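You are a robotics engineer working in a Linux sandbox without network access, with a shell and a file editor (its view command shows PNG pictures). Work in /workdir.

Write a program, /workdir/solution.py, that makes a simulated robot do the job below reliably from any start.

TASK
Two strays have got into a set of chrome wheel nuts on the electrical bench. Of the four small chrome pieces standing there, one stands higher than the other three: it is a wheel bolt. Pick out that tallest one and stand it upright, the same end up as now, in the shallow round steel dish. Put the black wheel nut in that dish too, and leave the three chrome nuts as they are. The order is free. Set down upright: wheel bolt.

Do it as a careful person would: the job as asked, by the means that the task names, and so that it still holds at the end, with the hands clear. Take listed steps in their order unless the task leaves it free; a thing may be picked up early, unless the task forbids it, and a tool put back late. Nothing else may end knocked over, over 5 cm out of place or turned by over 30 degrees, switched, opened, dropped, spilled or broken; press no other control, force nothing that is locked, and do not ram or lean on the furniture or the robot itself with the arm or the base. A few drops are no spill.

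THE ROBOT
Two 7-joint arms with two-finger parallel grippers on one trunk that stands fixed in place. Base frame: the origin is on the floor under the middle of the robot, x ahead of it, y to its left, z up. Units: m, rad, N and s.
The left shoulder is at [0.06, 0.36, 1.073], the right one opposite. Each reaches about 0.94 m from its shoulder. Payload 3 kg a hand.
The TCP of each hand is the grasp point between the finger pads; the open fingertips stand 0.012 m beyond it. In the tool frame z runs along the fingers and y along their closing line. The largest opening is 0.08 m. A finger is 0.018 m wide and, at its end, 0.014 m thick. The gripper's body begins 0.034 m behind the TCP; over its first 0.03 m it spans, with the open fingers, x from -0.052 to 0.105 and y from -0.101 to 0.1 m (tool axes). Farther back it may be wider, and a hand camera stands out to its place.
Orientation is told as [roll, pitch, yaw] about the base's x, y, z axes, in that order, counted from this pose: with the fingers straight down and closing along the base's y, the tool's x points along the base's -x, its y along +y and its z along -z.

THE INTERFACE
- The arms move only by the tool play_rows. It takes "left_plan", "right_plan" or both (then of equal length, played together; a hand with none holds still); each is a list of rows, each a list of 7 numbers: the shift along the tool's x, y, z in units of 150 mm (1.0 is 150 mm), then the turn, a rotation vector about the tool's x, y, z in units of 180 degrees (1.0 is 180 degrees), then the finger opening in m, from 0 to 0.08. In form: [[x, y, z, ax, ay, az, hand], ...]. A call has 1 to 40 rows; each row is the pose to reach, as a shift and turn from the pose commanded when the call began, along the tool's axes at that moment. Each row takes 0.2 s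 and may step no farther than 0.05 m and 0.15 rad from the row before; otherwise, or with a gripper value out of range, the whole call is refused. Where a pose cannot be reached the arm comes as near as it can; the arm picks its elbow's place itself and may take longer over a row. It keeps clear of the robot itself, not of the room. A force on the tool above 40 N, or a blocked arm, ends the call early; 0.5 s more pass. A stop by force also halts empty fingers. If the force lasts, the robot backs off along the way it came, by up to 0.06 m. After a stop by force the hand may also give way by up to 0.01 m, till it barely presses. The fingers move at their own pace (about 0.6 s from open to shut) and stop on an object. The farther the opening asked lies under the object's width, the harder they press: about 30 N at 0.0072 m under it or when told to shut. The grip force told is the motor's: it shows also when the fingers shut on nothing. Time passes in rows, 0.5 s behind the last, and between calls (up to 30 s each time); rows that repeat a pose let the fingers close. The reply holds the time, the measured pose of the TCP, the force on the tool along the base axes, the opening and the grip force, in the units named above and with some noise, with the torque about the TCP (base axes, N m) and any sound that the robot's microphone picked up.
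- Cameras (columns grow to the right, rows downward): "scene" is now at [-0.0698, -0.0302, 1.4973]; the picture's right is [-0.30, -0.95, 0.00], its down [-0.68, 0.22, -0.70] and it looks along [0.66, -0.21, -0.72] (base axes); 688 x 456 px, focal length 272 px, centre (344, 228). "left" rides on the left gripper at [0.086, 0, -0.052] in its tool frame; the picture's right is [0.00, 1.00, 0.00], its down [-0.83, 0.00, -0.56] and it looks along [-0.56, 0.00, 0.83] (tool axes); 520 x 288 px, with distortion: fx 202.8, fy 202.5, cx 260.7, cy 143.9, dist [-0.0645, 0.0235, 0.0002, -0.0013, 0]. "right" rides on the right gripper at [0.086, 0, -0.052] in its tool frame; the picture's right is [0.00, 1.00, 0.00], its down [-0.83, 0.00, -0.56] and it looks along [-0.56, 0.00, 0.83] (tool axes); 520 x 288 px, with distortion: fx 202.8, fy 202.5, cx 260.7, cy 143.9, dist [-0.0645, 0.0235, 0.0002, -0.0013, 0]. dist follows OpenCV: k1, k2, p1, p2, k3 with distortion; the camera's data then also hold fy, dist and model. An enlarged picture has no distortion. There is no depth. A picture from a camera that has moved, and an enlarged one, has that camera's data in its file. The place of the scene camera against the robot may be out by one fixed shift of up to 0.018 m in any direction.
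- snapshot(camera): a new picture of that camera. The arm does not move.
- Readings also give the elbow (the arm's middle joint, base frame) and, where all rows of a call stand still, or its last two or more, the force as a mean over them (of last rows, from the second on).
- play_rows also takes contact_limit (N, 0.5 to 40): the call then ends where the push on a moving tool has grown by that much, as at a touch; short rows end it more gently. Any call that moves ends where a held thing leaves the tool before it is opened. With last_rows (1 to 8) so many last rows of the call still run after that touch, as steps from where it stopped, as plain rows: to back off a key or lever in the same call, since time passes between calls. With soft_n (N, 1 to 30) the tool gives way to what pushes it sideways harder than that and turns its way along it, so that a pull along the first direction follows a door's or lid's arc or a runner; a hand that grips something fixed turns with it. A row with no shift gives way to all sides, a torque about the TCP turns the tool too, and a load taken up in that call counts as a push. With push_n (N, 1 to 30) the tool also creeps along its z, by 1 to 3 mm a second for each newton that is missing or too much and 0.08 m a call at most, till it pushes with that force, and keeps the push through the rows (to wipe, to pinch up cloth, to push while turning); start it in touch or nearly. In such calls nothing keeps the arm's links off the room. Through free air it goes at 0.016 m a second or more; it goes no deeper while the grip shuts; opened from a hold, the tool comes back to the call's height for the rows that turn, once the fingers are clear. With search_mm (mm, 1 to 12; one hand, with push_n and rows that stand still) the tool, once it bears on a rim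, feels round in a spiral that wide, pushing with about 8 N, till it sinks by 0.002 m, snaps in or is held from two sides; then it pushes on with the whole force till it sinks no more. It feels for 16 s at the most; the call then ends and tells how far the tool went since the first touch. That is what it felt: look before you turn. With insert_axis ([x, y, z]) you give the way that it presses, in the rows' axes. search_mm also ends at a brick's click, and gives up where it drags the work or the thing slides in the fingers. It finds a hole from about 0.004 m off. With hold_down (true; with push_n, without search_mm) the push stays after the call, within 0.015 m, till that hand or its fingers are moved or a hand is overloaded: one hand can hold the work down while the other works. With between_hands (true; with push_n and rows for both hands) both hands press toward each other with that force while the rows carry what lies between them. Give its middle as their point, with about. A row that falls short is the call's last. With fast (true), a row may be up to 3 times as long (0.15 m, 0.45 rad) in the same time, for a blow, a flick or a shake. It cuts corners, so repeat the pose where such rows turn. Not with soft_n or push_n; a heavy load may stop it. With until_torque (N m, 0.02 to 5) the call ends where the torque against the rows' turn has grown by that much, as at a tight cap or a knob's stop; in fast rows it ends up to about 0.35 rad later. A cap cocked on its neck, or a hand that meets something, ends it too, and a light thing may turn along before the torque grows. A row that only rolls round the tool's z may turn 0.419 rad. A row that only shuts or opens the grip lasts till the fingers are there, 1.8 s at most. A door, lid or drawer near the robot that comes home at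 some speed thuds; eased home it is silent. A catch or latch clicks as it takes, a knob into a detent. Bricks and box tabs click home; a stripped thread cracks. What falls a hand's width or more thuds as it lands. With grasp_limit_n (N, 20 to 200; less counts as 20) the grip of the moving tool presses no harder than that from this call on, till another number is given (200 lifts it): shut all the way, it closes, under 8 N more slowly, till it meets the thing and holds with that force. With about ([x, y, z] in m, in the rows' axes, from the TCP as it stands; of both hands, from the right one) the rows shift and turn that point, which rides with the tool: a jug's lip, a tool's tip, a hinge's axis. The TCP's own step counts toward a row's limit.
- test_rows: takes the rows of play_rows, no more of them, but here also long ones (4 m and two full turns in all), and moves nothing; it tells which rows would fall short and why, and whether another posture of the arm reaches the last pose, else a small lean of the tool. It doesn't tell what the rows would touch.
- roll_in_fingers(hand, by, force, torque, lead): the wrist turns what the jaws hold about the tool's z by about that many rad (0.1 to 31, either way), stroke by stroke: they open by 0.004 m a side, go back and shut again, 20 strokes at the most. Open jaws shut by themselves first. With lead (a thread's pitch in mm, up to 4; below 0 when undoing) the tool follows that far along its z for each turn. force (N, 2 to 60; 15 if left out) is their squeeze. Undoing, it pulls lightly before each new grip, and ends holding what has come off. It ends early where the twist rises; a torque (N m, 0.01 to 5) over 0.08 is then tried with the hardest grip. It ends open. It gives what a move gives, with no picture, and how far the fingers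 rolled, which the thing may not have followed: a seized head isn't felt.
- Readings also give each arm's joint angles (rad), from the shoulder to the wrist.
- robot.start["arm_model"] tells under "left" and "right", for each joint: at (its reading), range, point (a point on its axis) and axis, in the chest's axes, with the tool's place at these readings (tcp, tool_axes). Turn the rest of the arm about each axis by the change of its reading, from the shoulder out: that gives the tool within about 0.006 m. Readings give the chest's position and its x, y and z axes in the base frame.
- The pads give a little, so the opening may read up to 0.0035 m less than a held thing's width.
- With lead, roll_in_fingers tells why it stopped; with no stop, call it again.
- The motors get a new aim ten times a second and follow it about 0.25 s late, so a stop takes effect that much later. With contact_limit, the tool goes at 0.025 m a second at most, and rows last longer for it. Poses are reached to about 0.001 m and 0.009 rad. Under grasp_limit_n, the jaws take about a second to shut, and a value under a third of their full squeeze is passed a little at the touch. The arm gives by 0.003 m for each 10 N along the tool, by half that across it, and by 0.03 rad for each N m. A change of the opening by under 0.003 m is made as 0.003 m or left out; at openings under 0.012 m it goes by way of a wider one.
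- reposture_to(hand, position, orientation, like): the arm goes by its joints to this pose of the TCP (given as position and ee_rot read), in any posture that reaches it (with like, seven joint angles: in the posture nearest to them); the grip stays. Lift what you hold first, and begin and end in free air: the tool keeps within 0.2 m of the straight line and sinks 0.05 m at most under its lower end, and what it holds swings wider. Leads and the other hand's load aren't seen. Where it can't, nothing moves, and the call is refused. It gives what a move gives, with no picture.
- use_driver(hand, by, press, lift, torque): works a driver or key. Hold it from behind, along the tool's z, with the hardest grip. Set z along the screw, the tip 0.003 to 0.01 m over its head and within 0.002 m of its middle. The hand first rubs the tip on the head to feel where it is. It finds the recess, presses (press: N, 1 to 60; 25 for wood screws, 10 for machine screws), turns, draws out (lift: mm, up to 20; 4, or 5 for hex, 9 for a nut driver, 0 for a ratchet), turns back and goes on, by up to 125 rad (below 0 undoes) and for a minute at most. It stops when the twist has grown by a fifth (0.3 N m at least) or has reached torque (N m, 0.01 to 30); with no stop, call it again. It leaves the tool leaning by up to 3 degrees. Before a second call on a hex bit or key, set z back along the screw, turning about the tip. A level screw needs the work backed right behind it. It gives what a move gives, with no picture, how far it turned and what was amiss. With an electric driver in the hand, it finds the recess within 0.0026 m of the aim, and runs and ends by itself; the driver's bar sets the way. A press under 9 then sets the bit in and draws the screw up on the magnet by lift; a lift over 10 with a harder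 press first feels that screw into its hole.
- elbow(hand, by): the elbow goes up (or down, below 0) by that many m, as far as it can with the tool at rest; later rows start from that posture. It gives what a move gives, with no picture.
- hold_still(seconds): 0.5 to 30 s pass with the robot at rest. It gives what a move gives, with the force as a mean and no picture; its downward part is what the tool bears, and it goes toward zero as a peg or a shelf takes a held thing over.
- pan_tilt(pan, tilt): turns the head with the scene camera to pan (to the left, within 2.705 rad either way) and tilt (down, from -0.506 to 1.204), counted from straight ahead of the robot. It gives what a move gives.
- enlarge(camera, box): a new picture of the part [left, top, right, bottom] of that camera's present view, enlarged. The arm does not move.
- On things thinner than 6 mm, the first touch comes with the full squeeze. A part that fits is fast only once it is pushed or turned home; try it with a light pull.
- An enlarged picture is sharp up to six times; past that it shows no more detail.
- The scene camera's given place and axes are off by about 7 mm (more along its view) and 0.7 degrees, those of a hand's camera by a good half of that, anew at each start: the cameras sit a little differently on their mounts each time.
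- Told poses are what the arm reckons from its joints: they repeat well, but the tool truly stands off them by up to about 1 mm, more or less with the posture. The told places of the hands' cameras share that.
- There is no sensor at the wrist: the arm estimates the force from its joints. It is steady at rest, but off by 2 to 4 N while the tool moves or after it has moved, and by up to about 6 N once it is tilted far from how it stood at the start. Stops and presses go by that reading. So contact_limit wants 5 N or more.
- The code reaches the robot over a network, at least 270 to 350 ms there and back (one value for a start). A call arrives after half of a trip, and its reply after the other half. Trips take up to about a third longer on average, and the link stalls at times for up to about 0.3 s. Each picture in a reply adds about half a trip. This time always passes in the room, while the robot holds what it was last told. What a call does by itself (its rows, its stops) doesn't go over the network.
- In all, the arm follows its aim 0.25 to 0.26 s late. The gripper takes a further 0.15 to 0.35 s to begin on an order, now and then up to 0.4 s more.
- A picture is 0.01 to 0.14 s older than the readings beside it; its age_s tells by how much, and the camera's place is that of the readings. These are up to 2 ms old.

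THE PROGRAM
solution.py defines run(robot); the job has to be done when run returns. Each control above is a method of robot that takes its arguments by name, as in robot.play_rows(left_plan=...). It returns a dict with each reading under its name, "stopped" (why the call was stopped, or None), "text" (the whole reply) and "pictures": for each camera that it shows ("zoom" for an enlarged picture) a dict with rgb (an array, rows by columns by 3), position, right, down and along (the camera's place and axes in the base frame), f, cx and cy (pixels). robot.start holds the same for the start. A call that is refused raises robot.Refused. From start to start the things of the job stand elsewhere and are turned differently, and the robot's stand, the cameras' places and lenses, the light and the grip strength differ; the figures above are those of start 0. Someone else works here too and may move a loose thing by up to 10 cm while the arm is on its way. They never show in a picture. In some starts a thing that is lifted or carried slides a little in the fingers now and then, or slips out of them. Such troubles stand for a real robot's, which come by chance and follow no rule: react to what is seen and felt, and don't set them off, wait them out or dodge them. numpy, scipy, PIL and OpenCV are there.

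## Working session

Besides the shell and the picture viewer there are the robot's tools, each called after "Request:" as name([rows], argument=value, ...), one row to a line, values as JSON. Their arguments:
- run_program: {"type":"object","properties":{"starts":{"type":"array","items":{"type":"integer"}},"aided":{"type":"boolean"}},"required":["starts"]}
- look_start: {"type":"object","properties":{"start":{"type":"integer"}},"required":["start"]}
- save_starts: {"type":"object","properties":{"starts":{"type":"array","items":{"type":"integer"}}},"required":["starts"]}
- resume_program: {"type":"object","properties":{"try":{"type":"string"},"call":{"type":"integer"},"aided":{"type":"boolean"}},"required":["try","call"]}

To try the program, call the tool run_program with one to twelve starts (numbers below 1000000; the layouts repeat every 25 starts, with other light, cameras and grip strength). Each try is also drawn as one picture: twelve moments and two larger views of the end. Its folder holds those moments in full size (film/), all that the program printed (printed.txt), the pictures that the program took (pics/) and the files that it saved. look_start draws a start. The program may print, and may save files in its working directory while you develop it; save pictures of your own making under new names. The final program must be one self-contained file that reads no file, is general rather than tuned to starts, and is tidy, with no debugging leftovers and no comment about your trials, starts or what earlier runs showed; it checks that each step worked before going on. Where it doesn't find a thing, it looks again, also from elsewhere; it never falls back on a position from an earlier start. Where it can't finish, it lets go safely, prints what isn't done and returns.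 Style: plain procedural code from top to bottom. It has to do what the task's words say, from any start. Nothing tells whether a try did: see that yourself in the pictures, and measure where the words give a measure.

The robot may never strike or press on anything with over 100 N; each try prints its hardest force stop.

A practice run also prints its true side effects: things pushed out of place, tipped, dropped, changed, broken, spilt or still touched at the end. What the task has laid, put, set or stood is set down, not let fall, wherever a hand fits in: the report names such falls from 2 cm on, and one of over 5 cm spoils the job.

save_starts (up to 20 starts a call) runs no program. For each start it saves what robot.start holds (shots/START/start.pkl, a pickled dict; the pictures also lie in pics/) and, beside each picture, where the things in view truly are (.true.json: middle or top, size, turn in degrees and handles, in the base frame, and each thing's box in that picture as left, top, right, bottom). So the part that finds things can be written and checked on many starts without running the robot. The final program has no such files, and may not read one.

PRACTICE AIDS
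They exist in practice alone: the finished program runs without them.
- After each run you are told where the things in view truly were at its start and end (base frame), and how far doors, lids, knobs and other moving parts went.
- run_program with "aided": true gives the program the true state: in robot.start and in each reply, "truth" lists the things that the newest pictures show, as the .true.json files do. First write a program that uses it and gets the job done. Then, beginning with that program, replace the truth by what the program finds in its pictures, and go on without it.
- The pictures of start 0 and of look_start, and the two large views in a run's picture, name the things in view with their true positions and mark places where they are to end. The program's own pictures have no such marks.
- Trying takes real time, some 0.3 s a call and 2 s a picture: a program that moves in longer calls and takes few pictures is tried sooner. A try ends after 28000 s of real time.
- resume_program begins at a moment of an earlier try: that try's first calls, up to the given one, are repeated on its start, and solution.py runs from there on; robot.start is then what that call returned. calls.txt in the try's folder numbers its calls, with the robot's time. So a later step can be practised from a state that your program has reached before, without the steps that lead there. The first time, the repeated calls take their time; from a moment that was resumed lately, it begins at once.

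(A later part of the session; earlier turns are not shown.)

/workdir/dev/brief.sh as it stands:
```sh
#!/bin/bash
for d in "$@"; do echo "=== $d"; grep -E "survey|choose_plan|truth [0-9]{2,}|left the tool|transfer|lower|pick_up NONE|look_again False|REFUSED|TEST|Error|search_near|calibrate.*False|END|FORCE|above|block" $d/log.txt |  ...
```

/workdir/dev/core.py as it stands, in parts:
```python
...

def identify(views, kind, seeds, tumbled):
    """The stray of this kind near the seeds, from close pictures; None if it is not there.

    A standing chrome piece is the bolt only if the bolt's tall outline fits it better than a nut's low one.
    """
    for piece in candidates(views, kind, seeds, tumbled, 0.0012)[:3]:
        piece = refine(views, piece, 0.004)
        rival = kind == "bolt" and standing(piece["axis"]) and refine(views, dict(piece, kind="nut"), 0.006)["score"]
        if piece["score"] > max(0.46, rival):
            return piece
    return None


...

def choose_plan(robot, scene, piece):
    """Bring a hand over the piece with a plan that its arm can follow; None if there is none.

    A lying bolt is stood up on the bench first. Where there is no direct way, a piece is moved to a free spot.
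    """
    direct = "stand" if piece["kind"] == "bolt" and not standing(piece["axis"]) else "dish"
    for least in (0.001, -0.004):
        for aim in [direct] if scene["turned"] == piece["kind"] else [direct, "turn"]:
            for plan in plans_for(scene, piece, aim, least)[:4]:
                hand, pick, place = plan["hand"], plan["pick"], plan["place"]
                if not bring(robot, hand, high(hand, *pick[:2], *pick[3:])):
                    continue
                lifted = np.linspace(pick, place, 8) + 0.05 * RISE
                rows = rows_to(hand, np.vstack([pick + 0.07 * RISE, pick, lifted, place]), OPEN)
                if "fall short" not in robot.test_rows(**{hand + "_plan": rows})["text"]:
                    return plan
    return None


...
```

Request:
run_program(starts=[7,8,9,10,11,12,13,14,26,28], aided=true)

```text
start 7: the program ran to its end; ended at 296 s after 166 calls; force stops 0; side effects: none; picture: runs/013_start7/film.png
truly, at the start (base frame, m): wheel bolt middle [0.647, 0.118, 0.884], turned -166.0 degrees; top dish top [0.788, -0.016, 0.874], turned -39.0 degrees; black wheel nut middle [0.672, -0.115, 0.875], turned 164.0 degrees; chrome wheel nut middle [0.67, 0.247, 0.875], turned 0.0 degrees; chrome wheel nut middle [0.67, 0.347, 0.875], turned 0.0 degrees; sooty spark plug middle [0.79, 0.255, 0.907], turned 0.0 degrees; sooty spark plug middle [0.79, 0.2, 0.907], turned 0.0 degrees; brake fluid sample jar middle [0.81, -0.27, 0.915], turned -90.0 degrees; chrome wheel nut middle [0.67, 0.047, 0.875], turned 0.0 degrees; sample cup middle [0.79, -0.15, 0.89], turned 0.0 degrees; new spark plug middle [0.79, 0.145, 0.907], turned 0.0 degrees; spark plug stand middle [0.79, 0.2, 0.871], turned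 -90.0 degrees
truly, at the end (base frame, m): wheel bolt middle [0.77, -0.004, 0.898], turned -164.0 degrees; top dish top [0.788, -0.016, 0.874], turned -39.0 degrees; black wheel nut middle [0.8, -0.022, 0.889], turned 150.0 degrees; rusty long bolt middle [0.69, 0.635, 0.87], turned -90.0 degrees; chrome wheel nut middle [0.67, 0.347, 0.875], turned 0.0 degrees; red charger clip middle [0.785, -0.57, 0.871], turned -90.0 degrees; rusty long bolt middle [0.747, 0.635, 0.87], turned -84.0 degrees; motorcycle battery middle [0.79, -0.7, 0.919], turned -90.0 degrees; degreaser dab can middle [0.84, 0.41, 0.897], turned -90.0 degrees; grinder stop key middle [0.883, 0.605, 0.905], slid to -0.0 (shut 0.0, open 0.004); chrome wheel nut middle [0.67, 0.247, 0.875], turned 0.0 degrees; grinder start key middle [0.883, 0.655, 0.905], slid to -0.0 (shut 0.0, open 0.004); grinder wheels middle [0.97, 0.63, 1.01], turned to 0.0 degrees (shut 0.0, open 360.0); brake fluid sample jar middle [0.81, -0.27, 0.915], turned -90.0 degrees; sooty spark plug middle [0.79, 0.255, 0.907], turned 0.0 degrees
truly, parts that move: blast guard turns from 0 (shut) to 100 (open) degrees: -0 at the start, -0 to -0 on the way, -0 at the end; grinder wheels turns from 0 (shut) to 360 (open) degrees: 0 at the start, 0 to 0 on the way, 0 at the end; grinder stop key slides from 0 (shut) to 4 (open) mm: -0 at the start, -0 to -0 on the way, -0 at the end; grinder start key slides from 0 (shut) to 4 (open) mm: -0 at the start, -0 to -0 on the way, -0 at the end; plug spark key slides from 0 (shut) to 4 (open) mm: -0 at the start, -0 to -0 on the way, -0 at the end; fluid tester probe slides from 0 (shut) to 70 (open) mm: 0 at the start, 0 to 0 on the way, 0 at the end; fluid test key slides from 0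 (shut) to 4 (open) mm: -0 at the start, -0 to -0 on the way, -0 at the end; bulbs drawer slides from 0 (shut) to 374 (open) mm: 0 at the start, 0 to 0 on the way, 0 at the end

start 8: the program ran to its end; ended at 241 s after 137 calls; force stops 0; side effects: none; picture: runs/013_start8/film.png
truly, at the start (base frame, m): wheel bolt middle [0.697, 0.042, 0.884], turned 25.0 degrees; top dish top [0.847, -0.021, 0.874], turned 12.0 degrees; black wheel nut middle [0.693, -0.171, 0.875], turned -177.0 degrees; brake fluid sample jar middle [0.81, -0.27, 0.915], turned -90.0 degrees; chrome wheel nut middle [0.67, 0.148, 0.875], turned 0.0 degrees; chrome wheel nut middle [0.67, 0.248, 0.875], turned 0.0 degrees; sample cup middle [0.79, -0.15, 0.89], turned 0.0 degrees; chrome wheel nut middle [0.67, -0.052, 0.875], turned 0.0 degrees; sooty spark plug middle [0.79, 0.2, 0.907], turned 0.0 degrees; new spark plug middle [0.79, 0.145, 0.907], turned 0.0 degrees; sooty spark plug middle [0.79, 0.255, 0.907], turned 0.0 degrees; red charger clip middle [0.785, -0.57, 0.871], turned -90.0 degrees; spark plug stand middle [0.79, 0.2, 0.871], turned -90.0 degrees
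truly, at the end (base frame, m): wheel bolt middle [0.829, -0.027, 0.898], turned 54.0 degrees; top dish top [0.847, -0.021, 0.874], turned 12.0 degrees; black wheel nut middle [0.861, -0.008, 0.889], turned -151.0 degrees; rusty long bolt middle [0.69, 0.635, 0.87], turned -90.0 degrees; red charger clip middle [0.785, -0.57, 0.871], turned -90.0 degrees; rusty long bolt middle [0.747, 0.635, 0.87], turned -84.0 degrees; motorcycle battery middle [0.79, -0.7, 0.919], turned -90.0 degrees; degreaser dab can middle [0.84, 0.41, 0.897], turned -90.0 degrees; grinder stop key middle [0.883, 0.605, 0.905], slid to -0.0 (shut 0.0, open 0.004); chrome wheel nut middle [0.67, 0.248, 0.875], turned 0.0 degrees; grinder start key middle [0.883, 0.655, 0.905], slid to -0.0 (shut 0.0, open 0.004); grinder wheels middle [0.97, 0.63, 1.01], turned to 0.0 degrees (shut 0.0, open 360.0); brake fluid sample jar middle [0.81, -0.27, 0.915], turned -90.0 degrees; sooty spark plug middle [0.79, 0.255, 0.907], turned 0.0 degrees
truly, parts that move: blast guard turns from 0 (shut) to 100 (open) degrees: -0 at the start, -0 to -0 on the way, -0 at the end; grinder wheels turns from 0 (shut) to 360 (open) degrees: 0 at the start, 0 to 0 on the way, 0 at the end; grinder stop key slides from 0 (shut) to 4 (open) mm: -0 at the start, -0 to -0 on the way, -0 at the end; grinder start key slides from 0 (shut) to 4 (open) mm: -0 at the start, -0 to -0 on the way, -0 at the end; plug spark key slides from 0 (shut) to 4 (open) mm: -0 at the start, -0 to -0 on the way, -0 at the end; fluid tester probe slides from 0 (shut) to 70 (open) mm: 0 at the start, 0 to 0 on the way, 0 at the end; fluid test key slides from 0 (shut) to 4 (open) mm: -0 at the start, -0 to -0 on the way, -0 at the end; bulbs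 drawer slides from 0 (shut) to 374 (open) mm: 0 at the start, 0 to 0 on the way, 0 at the end

start 9: the program ran to its end; ended at 237 s after 141 calls; force stops 0; side effects: none; picture: runs/013_start9/film.png
truly, at the start (base frame, m): wheel bolt middle [0.68, 0.211, 0.884], turned 90.0 degrees; top dish top [0.822, -0.019, 0.874], turned 174.0 degrees; black wheel nut middle [0.692, -0.224, 0.875], turned 156.0 degrees; chrome wheel nut middle [0.653, -0.05, 0.875], turned 0.0 degrees; chrome wheel nut middle [0.653, 0.25, 0.875], turned 0.0 degrees; sample cup middle [0.84, -0.2, 0.89], turned 0.0 degrees; chrome wheel nut middle [0.653, 0.15, 0.875], turned 0.0 degrees; brake fluid sample jar middle [0.86, -0.32, 0.915], turned -90.0 degrees; steel parts dish middle [0.822, -0.019, 0.885], turned 174.0 degrees; fluid tester probe middle [1.03, -0.2, 1.042], slid to 0.0 (shut 0.0, open 0.07)
truly, at the end (base frame, m): wheel bolt middle [0.798, -0.02, 0.898], turned 120.0 degrees; top dish top [0.822, -0.019, 0.874], turned 174.0 degrees; black wheel nut middle [0.834, -0.014, 0.889], turned -174.0 degrees; rusty long bolt middle [0.74, 0.585, 0.87], turned -90.0 degrees; rusty long bolt middle [0.797, 0.585, 0.87], turned -84.0 degrees; red charger clip middle [0.835, -0.62, 0.871], turned -90.0 degrees; chrome wheel nut middle [0.653, 0.25, 0.875], turned 0.0 degrees; motorcycle battery middle [0.84, -0.75, 0.919], turned -90.0 degrees; brake fluid sample jar middle [0.86, -0.32, 0.915], turned -90.0 degrees; grinder stop key middle [0.933, 0.555, 0.905], slid to -0.0 (shut 0.0, open 0.004); degreaser dab can middle [0.89, 0.36, 0.897], turned -90.0 degrees; grinder start key middle [0.933, 0.605, 0.905], slid to -0.0 (shut 0.0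, open 0.004)
truly, parts that move: fluid tester probe slides from 0 (shut) to 70 (open) mm: 0 at the start, 0 to 0 on the way, 0 at the end; blast guard turns from 0 (shut) to 100 (open) degrees: -0 at the start, -0 to -0 on the way, -0 at the end; grinder stop key slides from 0 (shut) to 4 (open) mm: -0 at the start, -0 to -0 on the way, -0 at the end; grinder wheels turns from 0 (shut) to 360 (open) degrees: 0 at the start, 0 to 0 on the way, 0 at the end; grinder start key slides from 0 (shut) to 4 (open) mm: -0 at the start, -0 to -0 on the way, -0 at the end; plug spark key slides from 0 (shut) to 4 (open) mm: -0 at the start, -0 to -0 on the way, -0 at the end; fluid test key slides from 0 (shut) to 4 (open) mm: -0 at the start, -0 to -0 on the way, -0 at the end; bulbs drawer slides from 0 (shut) to 374 (open) mm: 0 at the start, 0 to 0 on the way, 0 at the end

start 10: the program ran to its end; ended at 316 s after 175 calls; force stops 0; side effects: none; picture: runs/013_start10/film.png
truly, at the start (base frame, m): wheel bolt middle [0.652, 0.108, 0.884], turned 140.0 degrees; top dish top [0.799, -0.059, 0.874], turned 172.0 degrees; black wheel nut middle [0.613, -0.086, 0.875], turned -157.0 degrees; brake fluid sample jar middle [0.81, -0.32, 0.915], turned -90.0 degrees; sample cup middle [0.79, -0.2, 0.89], turned 0.0 degrees; chrome wheel nut middle [0.67, 0.276, 0.875], turned 0.0 degrees; chrome wheel nut middle [0.67, 0.176, 0.875], turned 0.0 degrees; fluid tester probe middle [0.98, -0.2, 1.042], slid to 0.0 (shut 0.0, open 0.07); chrome wheel nut middle [0.67, -0.024, 0.875], turned 0.0 degrees; steel parts dish middle [0.799, -0.059, 0.885], turned 172.0 degrees; sooty spark plug middle [0.79, 0.205, 0.907], turned 0.0 degrees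; sooty spark plug middle [0.79, 0.15, 0.907], turned 0.0 degrees; new spark plug middle [0.79, 0.095, 0.907], turned 0.0 degrees; spark plug stand middle [0.79, 0.15, 0.871], turned -90.0 degrees
truly, at the end (base frame, m): wheel bolt middle [0.782, -0.071, 0.898], turned 150.0 degrees; top dish top [0.799, -0.059, 0.874], turned 172.0 degrees; black wheel nut middle [0.812, -0.052, 0.889], turned -161.0 degrees; rusty long bolt middle [0.69, 0.585, 0.87], turned -90.0 degrees; rusty long bolt middle [0.747, 0.585, 0.87], turned -84.0 degrees; red charger clip middle [0.785, -0.62, 0.871], turned -90.0 degrees; chrome wheel nut middle [0.67, 0.276, 0.875], turned 0.0 degrees; brake fluid sample jar middle [0.81, -0.32, 0.915], turned -90.0 degrees; motorcycle battery middle [0.79, -0.75, 0.919], turned -90.0 degrees; grinder start key middle [0.883, 0.605, 0.905], slid to -0.0 (shut 0.0, open 0.004); degreaser dab can middle [0.84, 0.36, 0.897], turned -90.0 degrees; grinder wheels middle [0.97, 0.58, 1.01], turned to 0.0 degrees (shut 0.0, open 360.0)
truly, parts that move: fluid tester probe slides from 0 (shut) to 70 (open) mm: 0 at the start, 0 to 0 on the way, 0 at the end; blast guard turns from 0 (shut) to 100 (open) degrees: -0 at the start, -0 to -0 on the way, -0 at the end; grinder wheels turns from 0 (shut) to 360 (open) degrees: 0 at the start, 0 to 0 on the way, 0 at the end; plug blast key slides from 0 (shut) to 4 (open) mm: -0 at the start, -0 to -0 on the way, -0 at the end; grinder start key slides from 0 (shut) to 4 (open) mm: -0 at the start, -0 to -0 on the way, -0 at the end; grinder stop key slides from 0 (shut) to 4 (open) mm: -0 at the start, -0 to -0 on the way, -0 at the end; plug spark key slides from 0 (shut) to 4 (open) mm: -0 at the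 start, -0 to -0 on the way, -0 at the end; fluid test key slides from 0 (shut) to 4 (open) mm: -0 at the start, -0 to -0 on the way, -0 at the end

start 11: the program ran to its end; ended at 387 s after 213 calls; force stops 0; side effects: none; picture: runs/013_start11/film.png
truly, at the start (base frame, m): wheel bolt middle [0.687, 0.246, 0.884], turned -6.0 degrees; top dish top [0.867, 0.024, 0.874], turned -84.0 degrees; black wheel nut middle [0.684, -0.133, 0.875], turned 131.0 degrees; chrome wheel nut middle [0.621, 0.25, 0.875], turned 0.0 degrees; chrome wheel nut middle [0.621, 0.35, 0.875], turned 0.0 degrees; brake fluid sample jar middle [0.81, -0.22, 0.915], turned -90.0 degrees; sample cup middle [0.79, -0.1, 0.89], turned 0.0 degrees; chrome wheel nut middle [0.621, 0.05, 0.875], turned 0.0 degrees; sooty spark plug middle [0.79, 0.25, 0.907], turned 0.0 degrees; new spark plug middle [0.79, 0.195, 0.907], turned 0.0 degrees; fluid tester probe middle [0.98, -0.1, 1.042], slid to 0.0 (shut 0.0, open 0.07); sooty spark plug middle [0.79, 0.305, 0.907], turned 0.0 degrees; spark plug stand middle [0.79, 0.25, 0.871], turned -90.0 degrees; steel parts dish middle [0.867, 0.024, 0.885], turned -84.0 degrees
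truly, at the end (base frame, m): wheel bolt middle [0.879, 0.036, 0.898], turned -32.0 degrees; top dish top [0.867, 0.024, 0.874], turned -84.0 degrees; black wheel nut middle [0.848, 0.03, 0.889], turned 145.0 degrees; chrome wheel nut middle [0.621, 0.35, 0.875], turned 0.0 degrees; motorcycle battery middle [0.79, -0.65, 0.919], turned -90.0 degrees; red charger clip middle [0.785, -0.52, 0.871], turned -90.0 degrees; rusty long bolt middle [0.69, 0.685, 0.87], turned -90.0 degrees; degreaser dab can middle [0.84, 0.46, 0.897], turned -90.0 degrees; rusty long bolt middle [0.747, 0.685, 0.87], turned -84.0 degrees; sooty spark plug middle [0.79, 0.305, 0.907], turned 0.0 degrees; chrome wheel nut middle [0.621, 0.25, 0.875], turned 0.0 degrees; grinder stop key middle [0.883, 0.655, 0.905], slid to -0.0 (shut 0.0, open 0.004); sooty spark plug middle [0.79, 0.25, 0.907], turned 0.0 degrees; grinder start key middle [0.883, 0.705, 0.905], slid to -0.0 (shut 0.0, open 0.004); grinder wheels middle [0.97, 0.68, 1.01], turned to 0.0 degrees (shut 0.0, open 360.0); black charger clip middle [0.785, -0.78, 0.871], turned -90.0 degrees
truly, parts that move: fluid tester probe slides from 0 (shut) to 70 (open) mm: 0 at the start, 0 to 0 on the way, 0 at the end; blast guard turns from 0 (shut) to 100 (open) degrees: -0 at the start, -0 to -0 on the way, -0 at the end; plug spark key slides from 0 (shut) to 4 (open) mm: -0 at the start, -0 to -0 on the way, -0 at the end; grinder wheels turns from 0 (shut) to 360 (open) degrees: 0 at the start, 0 to 0 on the way, 0 at the end; grinder stop key slides from 0 (shut) to 4 (open) mm: -0 at the start, -0 to -0 on the way, -0 at the end; grinder start key slides from 0 (shut) to 4 (open) mm: -0 at the start, -0 to -0 on the way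, -0 at the end; fluid test key slides from 0 (shut) to 4 (open) mm: -0 at the start, -0 to -0 on the way, -0 at the end; bulbs drawer slides from 0 (shut) to 374 (open) mm: 0 at the start, 0 to 0 on the way, 0 at the end

start 12: the program ran to its end; ended at 234 s after 139 calls; force stops 0; side effects: none; picture: runs/013_start12/film.png
truly, at the start (base frame, m): wheel bolt middle [0.607, 0.383, 0.884], turned -167.0 degrees; top dish top [0.829, 0.041, 0.874], turned 130.0 degrees; black wheel nut middle [0.624, -0.103, 0.875], turned -97.0 degrees; chrome wheel nut middle [0.619, 0.05, 0.875], turned 0.0 degrees; sample cup middle [0.79, -0.1, 0.89], turned 0.0 degrees; brake fluid sample jar middle [0.81, -0.22, 0.915], turned -90.0 degrees; chrome wheel nut middle [0.619, 0.25, 0.875], turned 0.0 degrees; chrome wheel nut middle [0.619, 0.35, 0.875], turned 0.0 degrees; steel parts dish middle [0.829, 0.041, 0.885], turned 130.0 degrees; fluid tester probe middle [0.98, -0.1, 1.042], slid to 0.0 (shut 0.0, open 0.07)
truly, at the end (base frame, m): wheel bolt middle [0.804, 0.046, 0.898], turned 62.0 degrees; top dish top [0.829, 0.041, 0.874], turned 131.0 degrees; black wheel nut middle [0.841, 0.04, 0.889], turned -69.0 degrees; chrome wheel nut middle [0.619, 0.35, 0.875], turned 0.0 degrees; motorcycle battery middle [0.79, -0.65, 0.919], turned -90.0 degrees; red charger clip middle [0.785, -0.52, 0.871], turned -90.0 degrees; rusty long bolt middle [0.69, 0.685, 0.87], turned -90.0 degrees; degreaser dab can middle [0.84, 0.46, 0.897], turned -90.0 degrees; rusty long bolt middle [0.747, 0.685, 0.87], turned -84.0 degrees; sooty spark plug middle [0.79, 0.305, 0.907], turned 0.0 degrees; chrome wheel nut middle [0.619, 0.25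, 0.875], turned 0.0 degrees; grinder stop key middle [0.883, 0.655, 0.905], slid to -0.0 (shut 0.0, open 0.004); sooty spark plug middle [0.79, 0.25, 0.907], turned 0.0 degrees; grinder start key middle [0.883, 0.705, 0.905], slid to -0.0 (shut 0.0, open 0.004); grinder wheels middle [0.97, 0.68, 1.01], turned to 0.0 degrees (shut 0.0, open 360.0); blast guard middle [0.959, 0.33, 0.997], turned to -0.0 degrees (shut 0.0, open 100.0)
truly, parts that move: fluid tester probe slides from 0 (shut) to 70 (open) mm: 0 at the start, 0 to 0 on the way, 0 at the end; blast guard turns from 0 (shut) to 100 (open) degrees: -0 at the start, -0 to -0 on the way, -0 at the end; plug spark key slides from 0 (shut) to 4 (open) mm: -0 at the start, -0 to -0 on the way, -0 at the end; grinder wheels turns from 0 (shut) to 360 (open) degrees: 0 at the start, 0 to 0 on the way, 0 at the end; grinder stop key slides from 0 (shut) to 4 (open) mm: -0 at the start, -0 to -0 on the way, -0 at the end; grinder start key slides from 0 (shut) to 4 (open) mm: -0 at the start, -0 to -0 on the way, -0 at the end; fluid test key slides from 0 (shut) to 4 (open) mm: -0 at the start, -0 to -0 on the way, -0 at the end; bulbs drawer slides from 0 (shut) to 374 (open) mm: 0 at the start, 0 to 0 on the way, 0 at the end

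start 13: the program ran to its end; ended at 228 s after 133 calls; force stops 0; side effects: none; picture: runs/013_start13/film.png
truly, at the start (base frame, m): wheel bolt middle [0.614, -0.122, 0.884], turned 47.0 degrees; top dish top [0.824, -0.067, 0.874], turned 158.0 degrees; black wheel nut middle [0.62, -0.296, 0.875], turned 153.0 degrees; chrome wheel nut middle [0.613, 0.15, 0.875], turned 0.0 degrees; chrome wheel nut middle [0.613, -0.05, 0.875], turned 0.0 degrees; chrome wheel nut middle [0.613, 0.25, 0.875], turned 0.0 degrees; new spark plug middle [0.79, 0.095, 0.907], turned 0.0 degrees; sooty spark plug middle [0.79, 0.15, 0.907], turned 0.0 degrees; sooty spark plug middle [0.79, 0.205, 0.907], turned 0.0 degrees; spark plug stand middle [0.79, 0.15, 0.871], turned -90.0 degrees
truly, at the end (base frame, m): wheel bolt middle [0.8, -0.068, 0.898], turned 39.0 degrees; top dish top [0.824, -0.067, 0.874], turned 158.0 degrees; black wheel nut middle [0.835, -0.067, 0.889], turned 162.0 degrees; rusty long bolt middle [0.69, 0.585, 0.87], turned -90.0 degrees; rusty long bolt middle [0.747, 0.585, 0.87], turned -84.0 degrees; red charger clip middle [0.785, -0.62, 0.871], turned -90.0 degrees; grinder stop key middle [0.883, 0.555, 0.905], slid to -0.0 (shut 0.0, open 0.004); brake fluid sample jar middle [0.81, -0.32, 0.915], turned -90.0 degrees; motorcycle battery middle [0.79, -0.75, 0.919], turned -90.0 degrees; grinder start key middle [0.883, 0.605, 0.905], slid to -0.0 (shut 0.0, open 0.004); degreaser dab can middle [0.84, 0.36, 0.897], turned -90.0 degrees; chrome wheel nut middle [0.613, 0.25, 0.875], turned 0.0 degrees; grinder wheels middle [0.97, 0.58, 1.01], turned to 0.0 degrees (shut 0.0, open 360.0)
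truly, parts that move: blast guard turns from 0 (shut) to 100 (open) degrees: -0 at the start, -0 to -0 on the way, -0 at the end; grinder wheels turns from 0 (shut) to 360 (open) degrees: 0 at the start, 0 to 0 on the way, 0 at the end; plug blast key slides from 0 (shut) to 4 (open) mm: -0 at the start, -0 to -0 on the way, -0 at the end; grinder stop key slides from 0 (shut) to 4 (open) mm: -0 at the start, -0 to -0 on the way, -0 at the end; grinder start key slides from 0 (shut) to 4 (open) mm: -0 at the start, -0 to -0 on the way, -0 at the end; plug spark key slides from 0 (shut) to 4 (open) mm: -0 at the start, -0 to -0 on the way, -0 at the end; fluid tester probe slides from 0 (shut) to 70 (open) mm: 0 at the start, 0 to 0 on the way, 0 at the end; fluid test key slides from 0 (shut) to 4 (open) mm: -0 at the start, -0 to -0 on the way, -0 at the end

start 14: the program ran to its end; ended at 277 s after 158 calls; force stops 0; side effects: none; picture: runs/013_start14/film.png
truly, at the start (base frame, m): wheel bolt middle [0.748, 0.031, 0.884], turned 85.0 degrees; top dish top [0.839, -0.033, 0.874], turned 99.0 degrees; black wheel nut middle [0.631, -0.074, 0.875], turned 34.0 degrees; chrome wheel nut middle [0.67, 0.229, 0.875], turned 0.0 degrees; chrome wheel nut middle [0.67, 0.329, 0.875], turned 0.0 degrees; sooty spark plug middle [0.79, 0.2, 0.907], turned 0.0 degrees; new spark plug middle [0.79, 0.145, 0.907], turned 0.0 degrees; sooty spark plug middle [0.79, 0.255, 0.907], turned 0.0 degrees; chrome wheel nut middle [0.67, 0.029, 0.875], turned 0.0 degrees; spark plug stand middle [0.79, 0.2, 0.871], turned -90.0 degrees; brake fluid sample jar middle [0.81, -0.27, 0.915], turned -90.0 degrees; sample cup middle [0.79, -0.15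, 0.89], turned 0.0 degrees; blast guard middle [0.959, 0.28, 0.997], turned to -0.0 degrees (shut 0.0, open 100.0); degreaser dab can middle [0.84, 0.41, 0.897], turned -90.0 degrees; steel parts dish middle [0.839, -0.033, 0.885], turned 99.0 degrees
truly, at the end (base frame, m): wheel bolt middle [0.857, -0.026, 0.898], turned 93.0 degrees; top dish top [0.839, -0.033, 0.874], turned 99.0 degrees; black wheel nut middle [0.822, -0.039, 0.889], turned 33.0 degrees; rusty long bolt middle [0.69, 0.635, 0.87], turned -90.0 degrees; red charger clip middle [0.785, -0.57, 0.871], turned -90.0 degrees; rusty long bolt middle [0.747, 0.635, 0.87], turned -84.0 degrees; chrome wheel nut middle [0.67, 0.329, 0.875], turned 0.0 degrees; motorcycle battery middle [0.79, -0.7, 0.919], turned -90.0 degrees; degreaser dab can middle [0.84, 0.41, 0.897], turned -90.0 degrees; grinder stop key middle [0.883, 0.605, 0.905], slid to -0.0 (shut 0.0, open 0.004); grinder start key middle [0.883, 0.655, 0.905], slid to -0.0 (shut 0.0, open 0.004); grinder wheels middle [0.97, 0.63, 1.01], turned to 0.0 degrees (shut 0.0, open 360.0); brake fluid sample jar middle [0.81, -0.27, 0.915], turned -90.0 degrees; chrome wheel nut middle [0.67, 0.229, 0.875], turned 0.0 degrees; sooty spark plug middle [0.79, 0.255, 0.907], turned 0.0 degrees
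truly, parts that move: blast guard turns from 0 (shut) to 100 (open) degrees: -0 at the start, -0 to -0 on the way, -0 at the end; plug blast key slides from 0 (shut) to 4 (open) mm: -0 at the start, -0 to -0 on the way, -0 at the end; grinder wheels turns from 0 (shut) to 360 (open) degrees: 0 at the start, 0 to 0 on the way, 0 at the end; grinder stop key slides from 0 (shut) to 4 (open) mm: -0 at the start, -0 to -0 on the way, -0 at the end; plug spark key slides from 0 (shut) to 4 (open) mm: -0 at the start, -0 to -0 on the way, -0 at the end; fluid tester probe slides from 0 (shut) to 70 (open) mm: 0 at the start, 0 to 0 on the way, 0 at the end; grinder start key slides from 0 (shut) to 4 (open) mm: -0 at the start, -0 to -0 on the way, -0 at the end; fluid test key slides from 0 (shut) to 4 (open) mm: -0 at the start, -0 to -0 on the way, -0 at the end

start 26: the program ran to its end; ended at 255 s after 141 calls; force stops 0; side effects: none; picture: runs/013_start26/film.png
truly, at the start (base frame, m): wheel bolt middle [0.729, 0.293, 0.884], turned -117.0 degrees; top dish top [0.753, -0.17, 0.874], turned -148.0 degrees; black wheel nut middle [0.72, -0.328, 0.875], turned 143.0 degrees; chrome wheel nut middle [0.713, 0.15, 0.875], turned 0.0 degrees; chrome wheel nut middle [0.713, 0.25, 0.875], turned 0.0 degrees; chrome wheel nut middle [0.713, -0.05, 0.875], turned 0.0 degrees; sooty spark plug middle [0.89, 0.15, 0.907], turned 0.0 degrees; new spark plug middle [0.89, 0.095, 0.907], turned 0.0 degrees; sooty spark plug middle [0.89, 0.205, 0.907], turned 0.0 degrees; steel parts dish middle [0.753, -0.17, 0.885], turned -148.0 degrees; spark plug stand middle [0.89, 0.15, 0.871], turned -90.0 degrees
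truly, at the end (base frame, m): wheel bolt middle [0.736, -0.152, 0.898], turned 140.0 degrees; top dish top [0.753, -0.17, 0.874], turned -148.0 degrees; black wheel nut middle [0.758, -0.18, 0.889], turned 143.0 degrees; rusty long bolt middle [0.79, 0.585, 0.87], turned -90.0 degrees; rusty long bolt middle [0.847, 0.585, 0.87], turned -84.0 degrees; chrome wheel nut middle [0.713, 0.25, 0.875], turned 0.0 degrees; red charger clip middle [0.885, -0.62, 0.871], turned -90.0 degrees
truly, parts that move: blast guard turns from 0 (shut) to 100 (open) degrees: -0 at the start, -0 to -0 on the way, -0 at the end; grinder stop key slides from 0 (shut) to 4 (open) mm: -0 at the start, -0 to -0 on the way, -0 at the end; grinder wheels turns from 0 (shut) to 360 (open) degrees: 0 at the start, 0 to 0 on the way, 0 at the end; grinder start key slides from 0 (shut) to 4 (open) mm: -0 at the start, -0 to -0 on the way, -0 at the end; fluid tester probe slides from 0 (shut) to 70 (open) mm: 0 at the start, 0 to 0 on the way, 0 at the end; fluid test key slides from 0 (shut) to 4 (open) mm: -0 at the start, -0 to -0 on the way, -0 at the end; bulbs drawer slides from 0 (shut) to 374 (open) mm: 0 at the start, 0 to 0 on the way, 0 at the end; hand tools drawer slides from 0 (shut) to 374 (open) mm: 0 at the start, 0 to 0 on the way, 0 at the end

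start 28: the program ran to its end; ended at 300 s after 168 calls; force stops 0; side effects: none; picture: runs/013_start28/film.png
truly, at the start (base frame, m): wheel bolt middle [0.764, 0.062, 0.884], turned -74.0 degrees; top dish top [0.914, -0.03, 0.874], turned 86.0 degrees; black wheel nut middle [0.683, -0.303, 0.875], turned -19.0 degrees; chrome wheel nut middle [0.699, 0.2, 0.875], turned 0.0 degrees; sooty spark plug middle [0.79, 0.2, 0.907], turned 0.0 degrees; sooty spark plug middle [0.79, 0.255, 0.907], turned 0.0 degrees; chrome wheel nut middle [0.699, 0.3, 0.875], turned 0.0 degrees; new spark plug middle [0.79, 0.145, 0.907], turned 0.0 degrees; spark plug stand middle [0.79, 0.2, 0.871], turned -90.0 degrees; blast guard middle [0.959, 0.28, 0.997], turned to -0.0 degrees (shut 0.0, open 100.0); chrome wheel nut middle [0.699, 0.0, 0.875], turned 0.0 degrees; degreaser dab can middle [0.84, 0.41, 0.897], turned -90.0 degrees; brake fluid sample jar middle [0.81, -0.27, 0.915], turned -90.0 degrees; sample cup middle [0.79, -0.15, 0.89], turned 0.0 degrees
truly, at the end (base frame, m): wheel bolt middle [0.895, -0.049, 0.898], turned -30.0 degrees; top dish top [0.913, -0.031, 0.874], turned 83.0 degrees; black wheel nut middle [0.902, -0.024, 0.889], turned -10.0 degrees; rusty long bolt middle [0.69, 0.635, 0.87], turned -90.0 degrees; red charger clip middle [0.785, -0.57, 0.871], turned -90.0 degrees; rusty long bolt middle [0.747, 0.635, 0.87], turned -84.0 degrees; motorcycle battery middle [0.79, -0.7, 0.919], turned -90.0 degrees; degreaser dab can middle [0.84, 0.41, 0.897], turned -90.0 degrees; chrome wheel nut middle [0.699, 0.3, 0.875], turned 0.0 degrees; grinder stop key middle [0.883, 0.605, 0.905], slid to -0.0 (shut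 0.0, open 0.004); grinder start key middle [0.883, 0.655, 0.905], slid to -0.0 (shut 0.0, open 0.004); grinder wheels middle [0.97, 0.63, 1.01], turned to 0.0 degrees (shut 0.0, open 360.0); brake fluid sample jar middle [0.81, -0.27, 0.915], turned -90.0 degrees; sooty spark plug middle [0.79, 0.255, 0.907], turned 0.0 degrees
truly, parts that move: blast guard turns from 0 (shut) to 100 (open) degrees: -0 at the start, -0 to -0 on the way, -0 at the end; plug blast key slides from 0 (shut) to 4 (open) mm: -0 at the start, -0 to -0 on the way, -0 at the end; grinder wheels turns from 0 (shut) to 360 (open) degrees: 0 at the start, 0 to 0 on the way, 0 at the end; grinder stop key slides from 0 (shut) to 4 (open) mm: -0 at the start, -0 to -0 on the way, -0 at the end; plug spark key slides from 0 (shut) to 4 (open) mm: -0 at the start, -0 to -0 on the way, -0 at the end; fluid tester probe slides from 0 (shut) to 70 (open) mm: 0 at the start, 0 to 0 on the way, 0 at the end; grinder start key slides from 0 (shut) to 4 (open) mm: -0 at the start, -0 to -0 on the way, -0 at the end; fluid test key slides from 0 (shut) to 4 (open) mm: -0 at the start, -0 to -0 on the way, -0 at the end
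```

```bash
cd /workdir; for d in runs/013_start{7,8,9,10,11,12,13,14,26,28}; do echo "== $d"; grep -E "choose_plan|left the tool|lower|pick_up NONE|look_again False|REFUSED|TEST|Error|search_near|False.*v[0-9]+\]$|identify (nut|bolt)" $d/log.txt | grep -v "transfer False" | sed -E 's/ ax\[0.0, 0.0, 1.0\]//g; s/ \[[0-9.]+s v([0-9]+)\]//; s/STOP stopped in //; s/; the commanded.*//; s/ short 0.0 end 0.0//; s/pick \[.*\] place \[.*, (.*)\] room/L \1 room/; s/@\[[^]]*\]//; s/shade \[([0-9.]*),.*\]/\1/; s/ F \[.*//; s/^ *[0-9.]+ +//; s/choose_plan //; s/identify //; s/: the held thing left the tool/ SLIP/' | tr '\n' '|' | cut -c1-900; echo; done
```

```text
== runs/013_start7
nut s0.90 0.28 asnut 0.90|bolt s0.79 0.85 asnut 0.39|nut dish right cost 0.58 L -0.262 room 42.4 11.7|pick_up NONE|nut s0.88 0.28 asnut 0.88|search_near nut s0.88|nut dish left cost 0.59 L -0.349 room 30.5 11.4|lower True dz -0.2|nut s0.78 0.25 asnut 0.78|bolt dish left cost 0.24 L -0.262 room 30.9 11.7|lower True dz 0.1|nut s0.78 0.25 asnut 0.78|bolt s0.67 0.69 asnut 0.44|

== runs/013_start8
nut s0.86 0.26 asnut 0.86|bolt s0.83 0.89 asnut 0.42|nut dish right cost 0.86 L -0.436 room 29.7 6.5|lower True dz -0.5|nut s0.79 0.22 asnut 0.79|bolt dish right cost 0.24 L -0.349 room 20.7 13.9|lower True dz -0.5|nut s0.82 0.21 asnut 0.82|bolt s0.71 0.63 asnut 0.46|

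== runs/013_start9
nut s0.86 0.28 asnut 0.86|bolt s0.76 0.94 asnut 0.44|nut dish right cost 0.66 L -0.349 room 29.9 11.4|lower True dz 0.3|nut s0.89 0.2 asnut 0.89|bolt dish left cost 0.28 L -0.349 room 23.1 12.5|lower True dz 1.1|nut s0.90 0.21 asnut 0.90|bolt s0.65 0.69 asnut 0.51|

== runs/013_start10
nut s0.90 0.26 asnut 0.90|bolt s0.83 0.84 asnut 0.44|nut dish right cost 0.60 L -0.175 room 48.6 11.5|lower True dz -0.3|nut s0.83 0.21 asnut 0.83|bolt dish right cost 0.24 L -0.262 room 29.2 12.1|row 12 (right hand) SLIP|nut s0.84 0.21 asnut 0.84|bolt s0.77 0.85 asnut 0.41|search_near bolt s0.77|bolt dish right cost 0.25 L -0.262 room 30.9 12.1|lower True dz 0.4|nut s0.85 0.22 asnut 0.85|bolt s0.67 0.74 asnut 0.47|

== runs/013_start11
nut s0.95 0.26 asnut 0.95|bolt s0.81 0.98 asnut 0.42|nut dish left cost 1.14 L -0.349 room 28.3 5.9|pick_up NONE|nut s0.92 0.26 asnut 0.92|search_near nut s0.92|nut dish left cost 1.15 L -0.436 room 24.3 6.8|row 27 (left hand) SLIP|nut s0.94 0.2 asnut 0.94|nut dish left cost 1.78 L -0.349 room 3.0 5.9|lower True dz 0.8|nut s0.92 0.2 asnut 0.92|bolt dish left cost 0.43 L -0.524 room 22.7 8.7|row 13 (left hand) SLIP|bolt s0.83 0.92 asnut 0.40|search_near bolt s0.83|bolt dish left cost 0.39 L -0.524 room 33.2 8.7|lower True dz 19.4|nut s0.91 0.2 asnut 0.91|bolt s0.73 0.85 asnut 0.39|

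== runs/013_start12
nut s0.90 0.26 asnut 0.90|bolt s0.82 0.92 asnut 0.37|nut dish left cost 0.76 L -0.349 room 48.2 11.5|lower True dz 0.0|nut s0.84 0.22 asnut 0.84|bolt dish left cost 0.41 L -0.262 room 15.9 11.3|lower True dz 0.5|nut s0.86 0.2 asnut 0.86|bolt s0.63 0.68 asnut 0.45|

== runs/013_start13
nut s0.85 0.27 asnut 0.85|bolt s0.77 0.95 asnut 0.36|nut dish right cost 0.57 L -0.349 room 48.2 11.5|lower True dz 0.6|nut s0.82 0.24 asnut 0.82|bolt dish right cost 0.24 L -0.349 room 33.2 12.2|lower True dz -0.8|nut s0.87 0.23 asnut 0.87|bolt s0.62 0.69 asnut 0.42|

== runs/013_start14
nut s0.90 0.24 asnut 0.91|bolt s0.79 0.84 asnut 0.46|nut dish right cost 0.80 L -0.262 room 53.8 7.5|pick_up NONE|nut s0.91 0.23 asnut 0.91|search_near nut s0.91|nut dish right cost 0.80 L -0.262 room 50.6 7.5|lower True dz 0.2|nut s0.91 0.21 asnut 0.91|bolt dish right cost 0.32 L -0.524 room 16.5 11.6|lower True dz 0.1|nut s0.93 0.21 asnut 0.93|bolt s0.72 0.7 asnut 0.40|

== runs/013_start26
nut s0.86 0.26 asnut 0.86|bolt s0.75 0.92 asnut 0.40|nut dish right cost 0.70 L 0.0 room 42.9 12.8|lower True dz 0.0|nut s0.79 0.2 asnut 0.79|bolt dish left cost 0.40 L -0.349 room 24.8 10.5|lower True dz 0.1|nut s0.79 0.2 asnut 0.79|bolt s0.67 0.74 asnut 0.40|

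== runs/013_start28
nut s0.89 0.25 asnut 0.89|bolt s0.70 0.88 asnut 0.36|nut dish right cost 2.23 L -0.698 room 24.6 0.3|lower True dz 0.5|nut s0.83 0.21 asnut 0.83|bolt dish right cost 0.97 L -0.698 room 24.3 1.6|row 5 (right hand) SLIP|bolt s0.70 0.88 asnut 0.36|search_near bolt s0.70|bolt dish right cost 0.96 L -0.698 room 24.6 1.6|lower True dz 1.4|nut s0.77 0.21 asnut 0.78|bolt s0.60 0.92 asnut 0.33|
```

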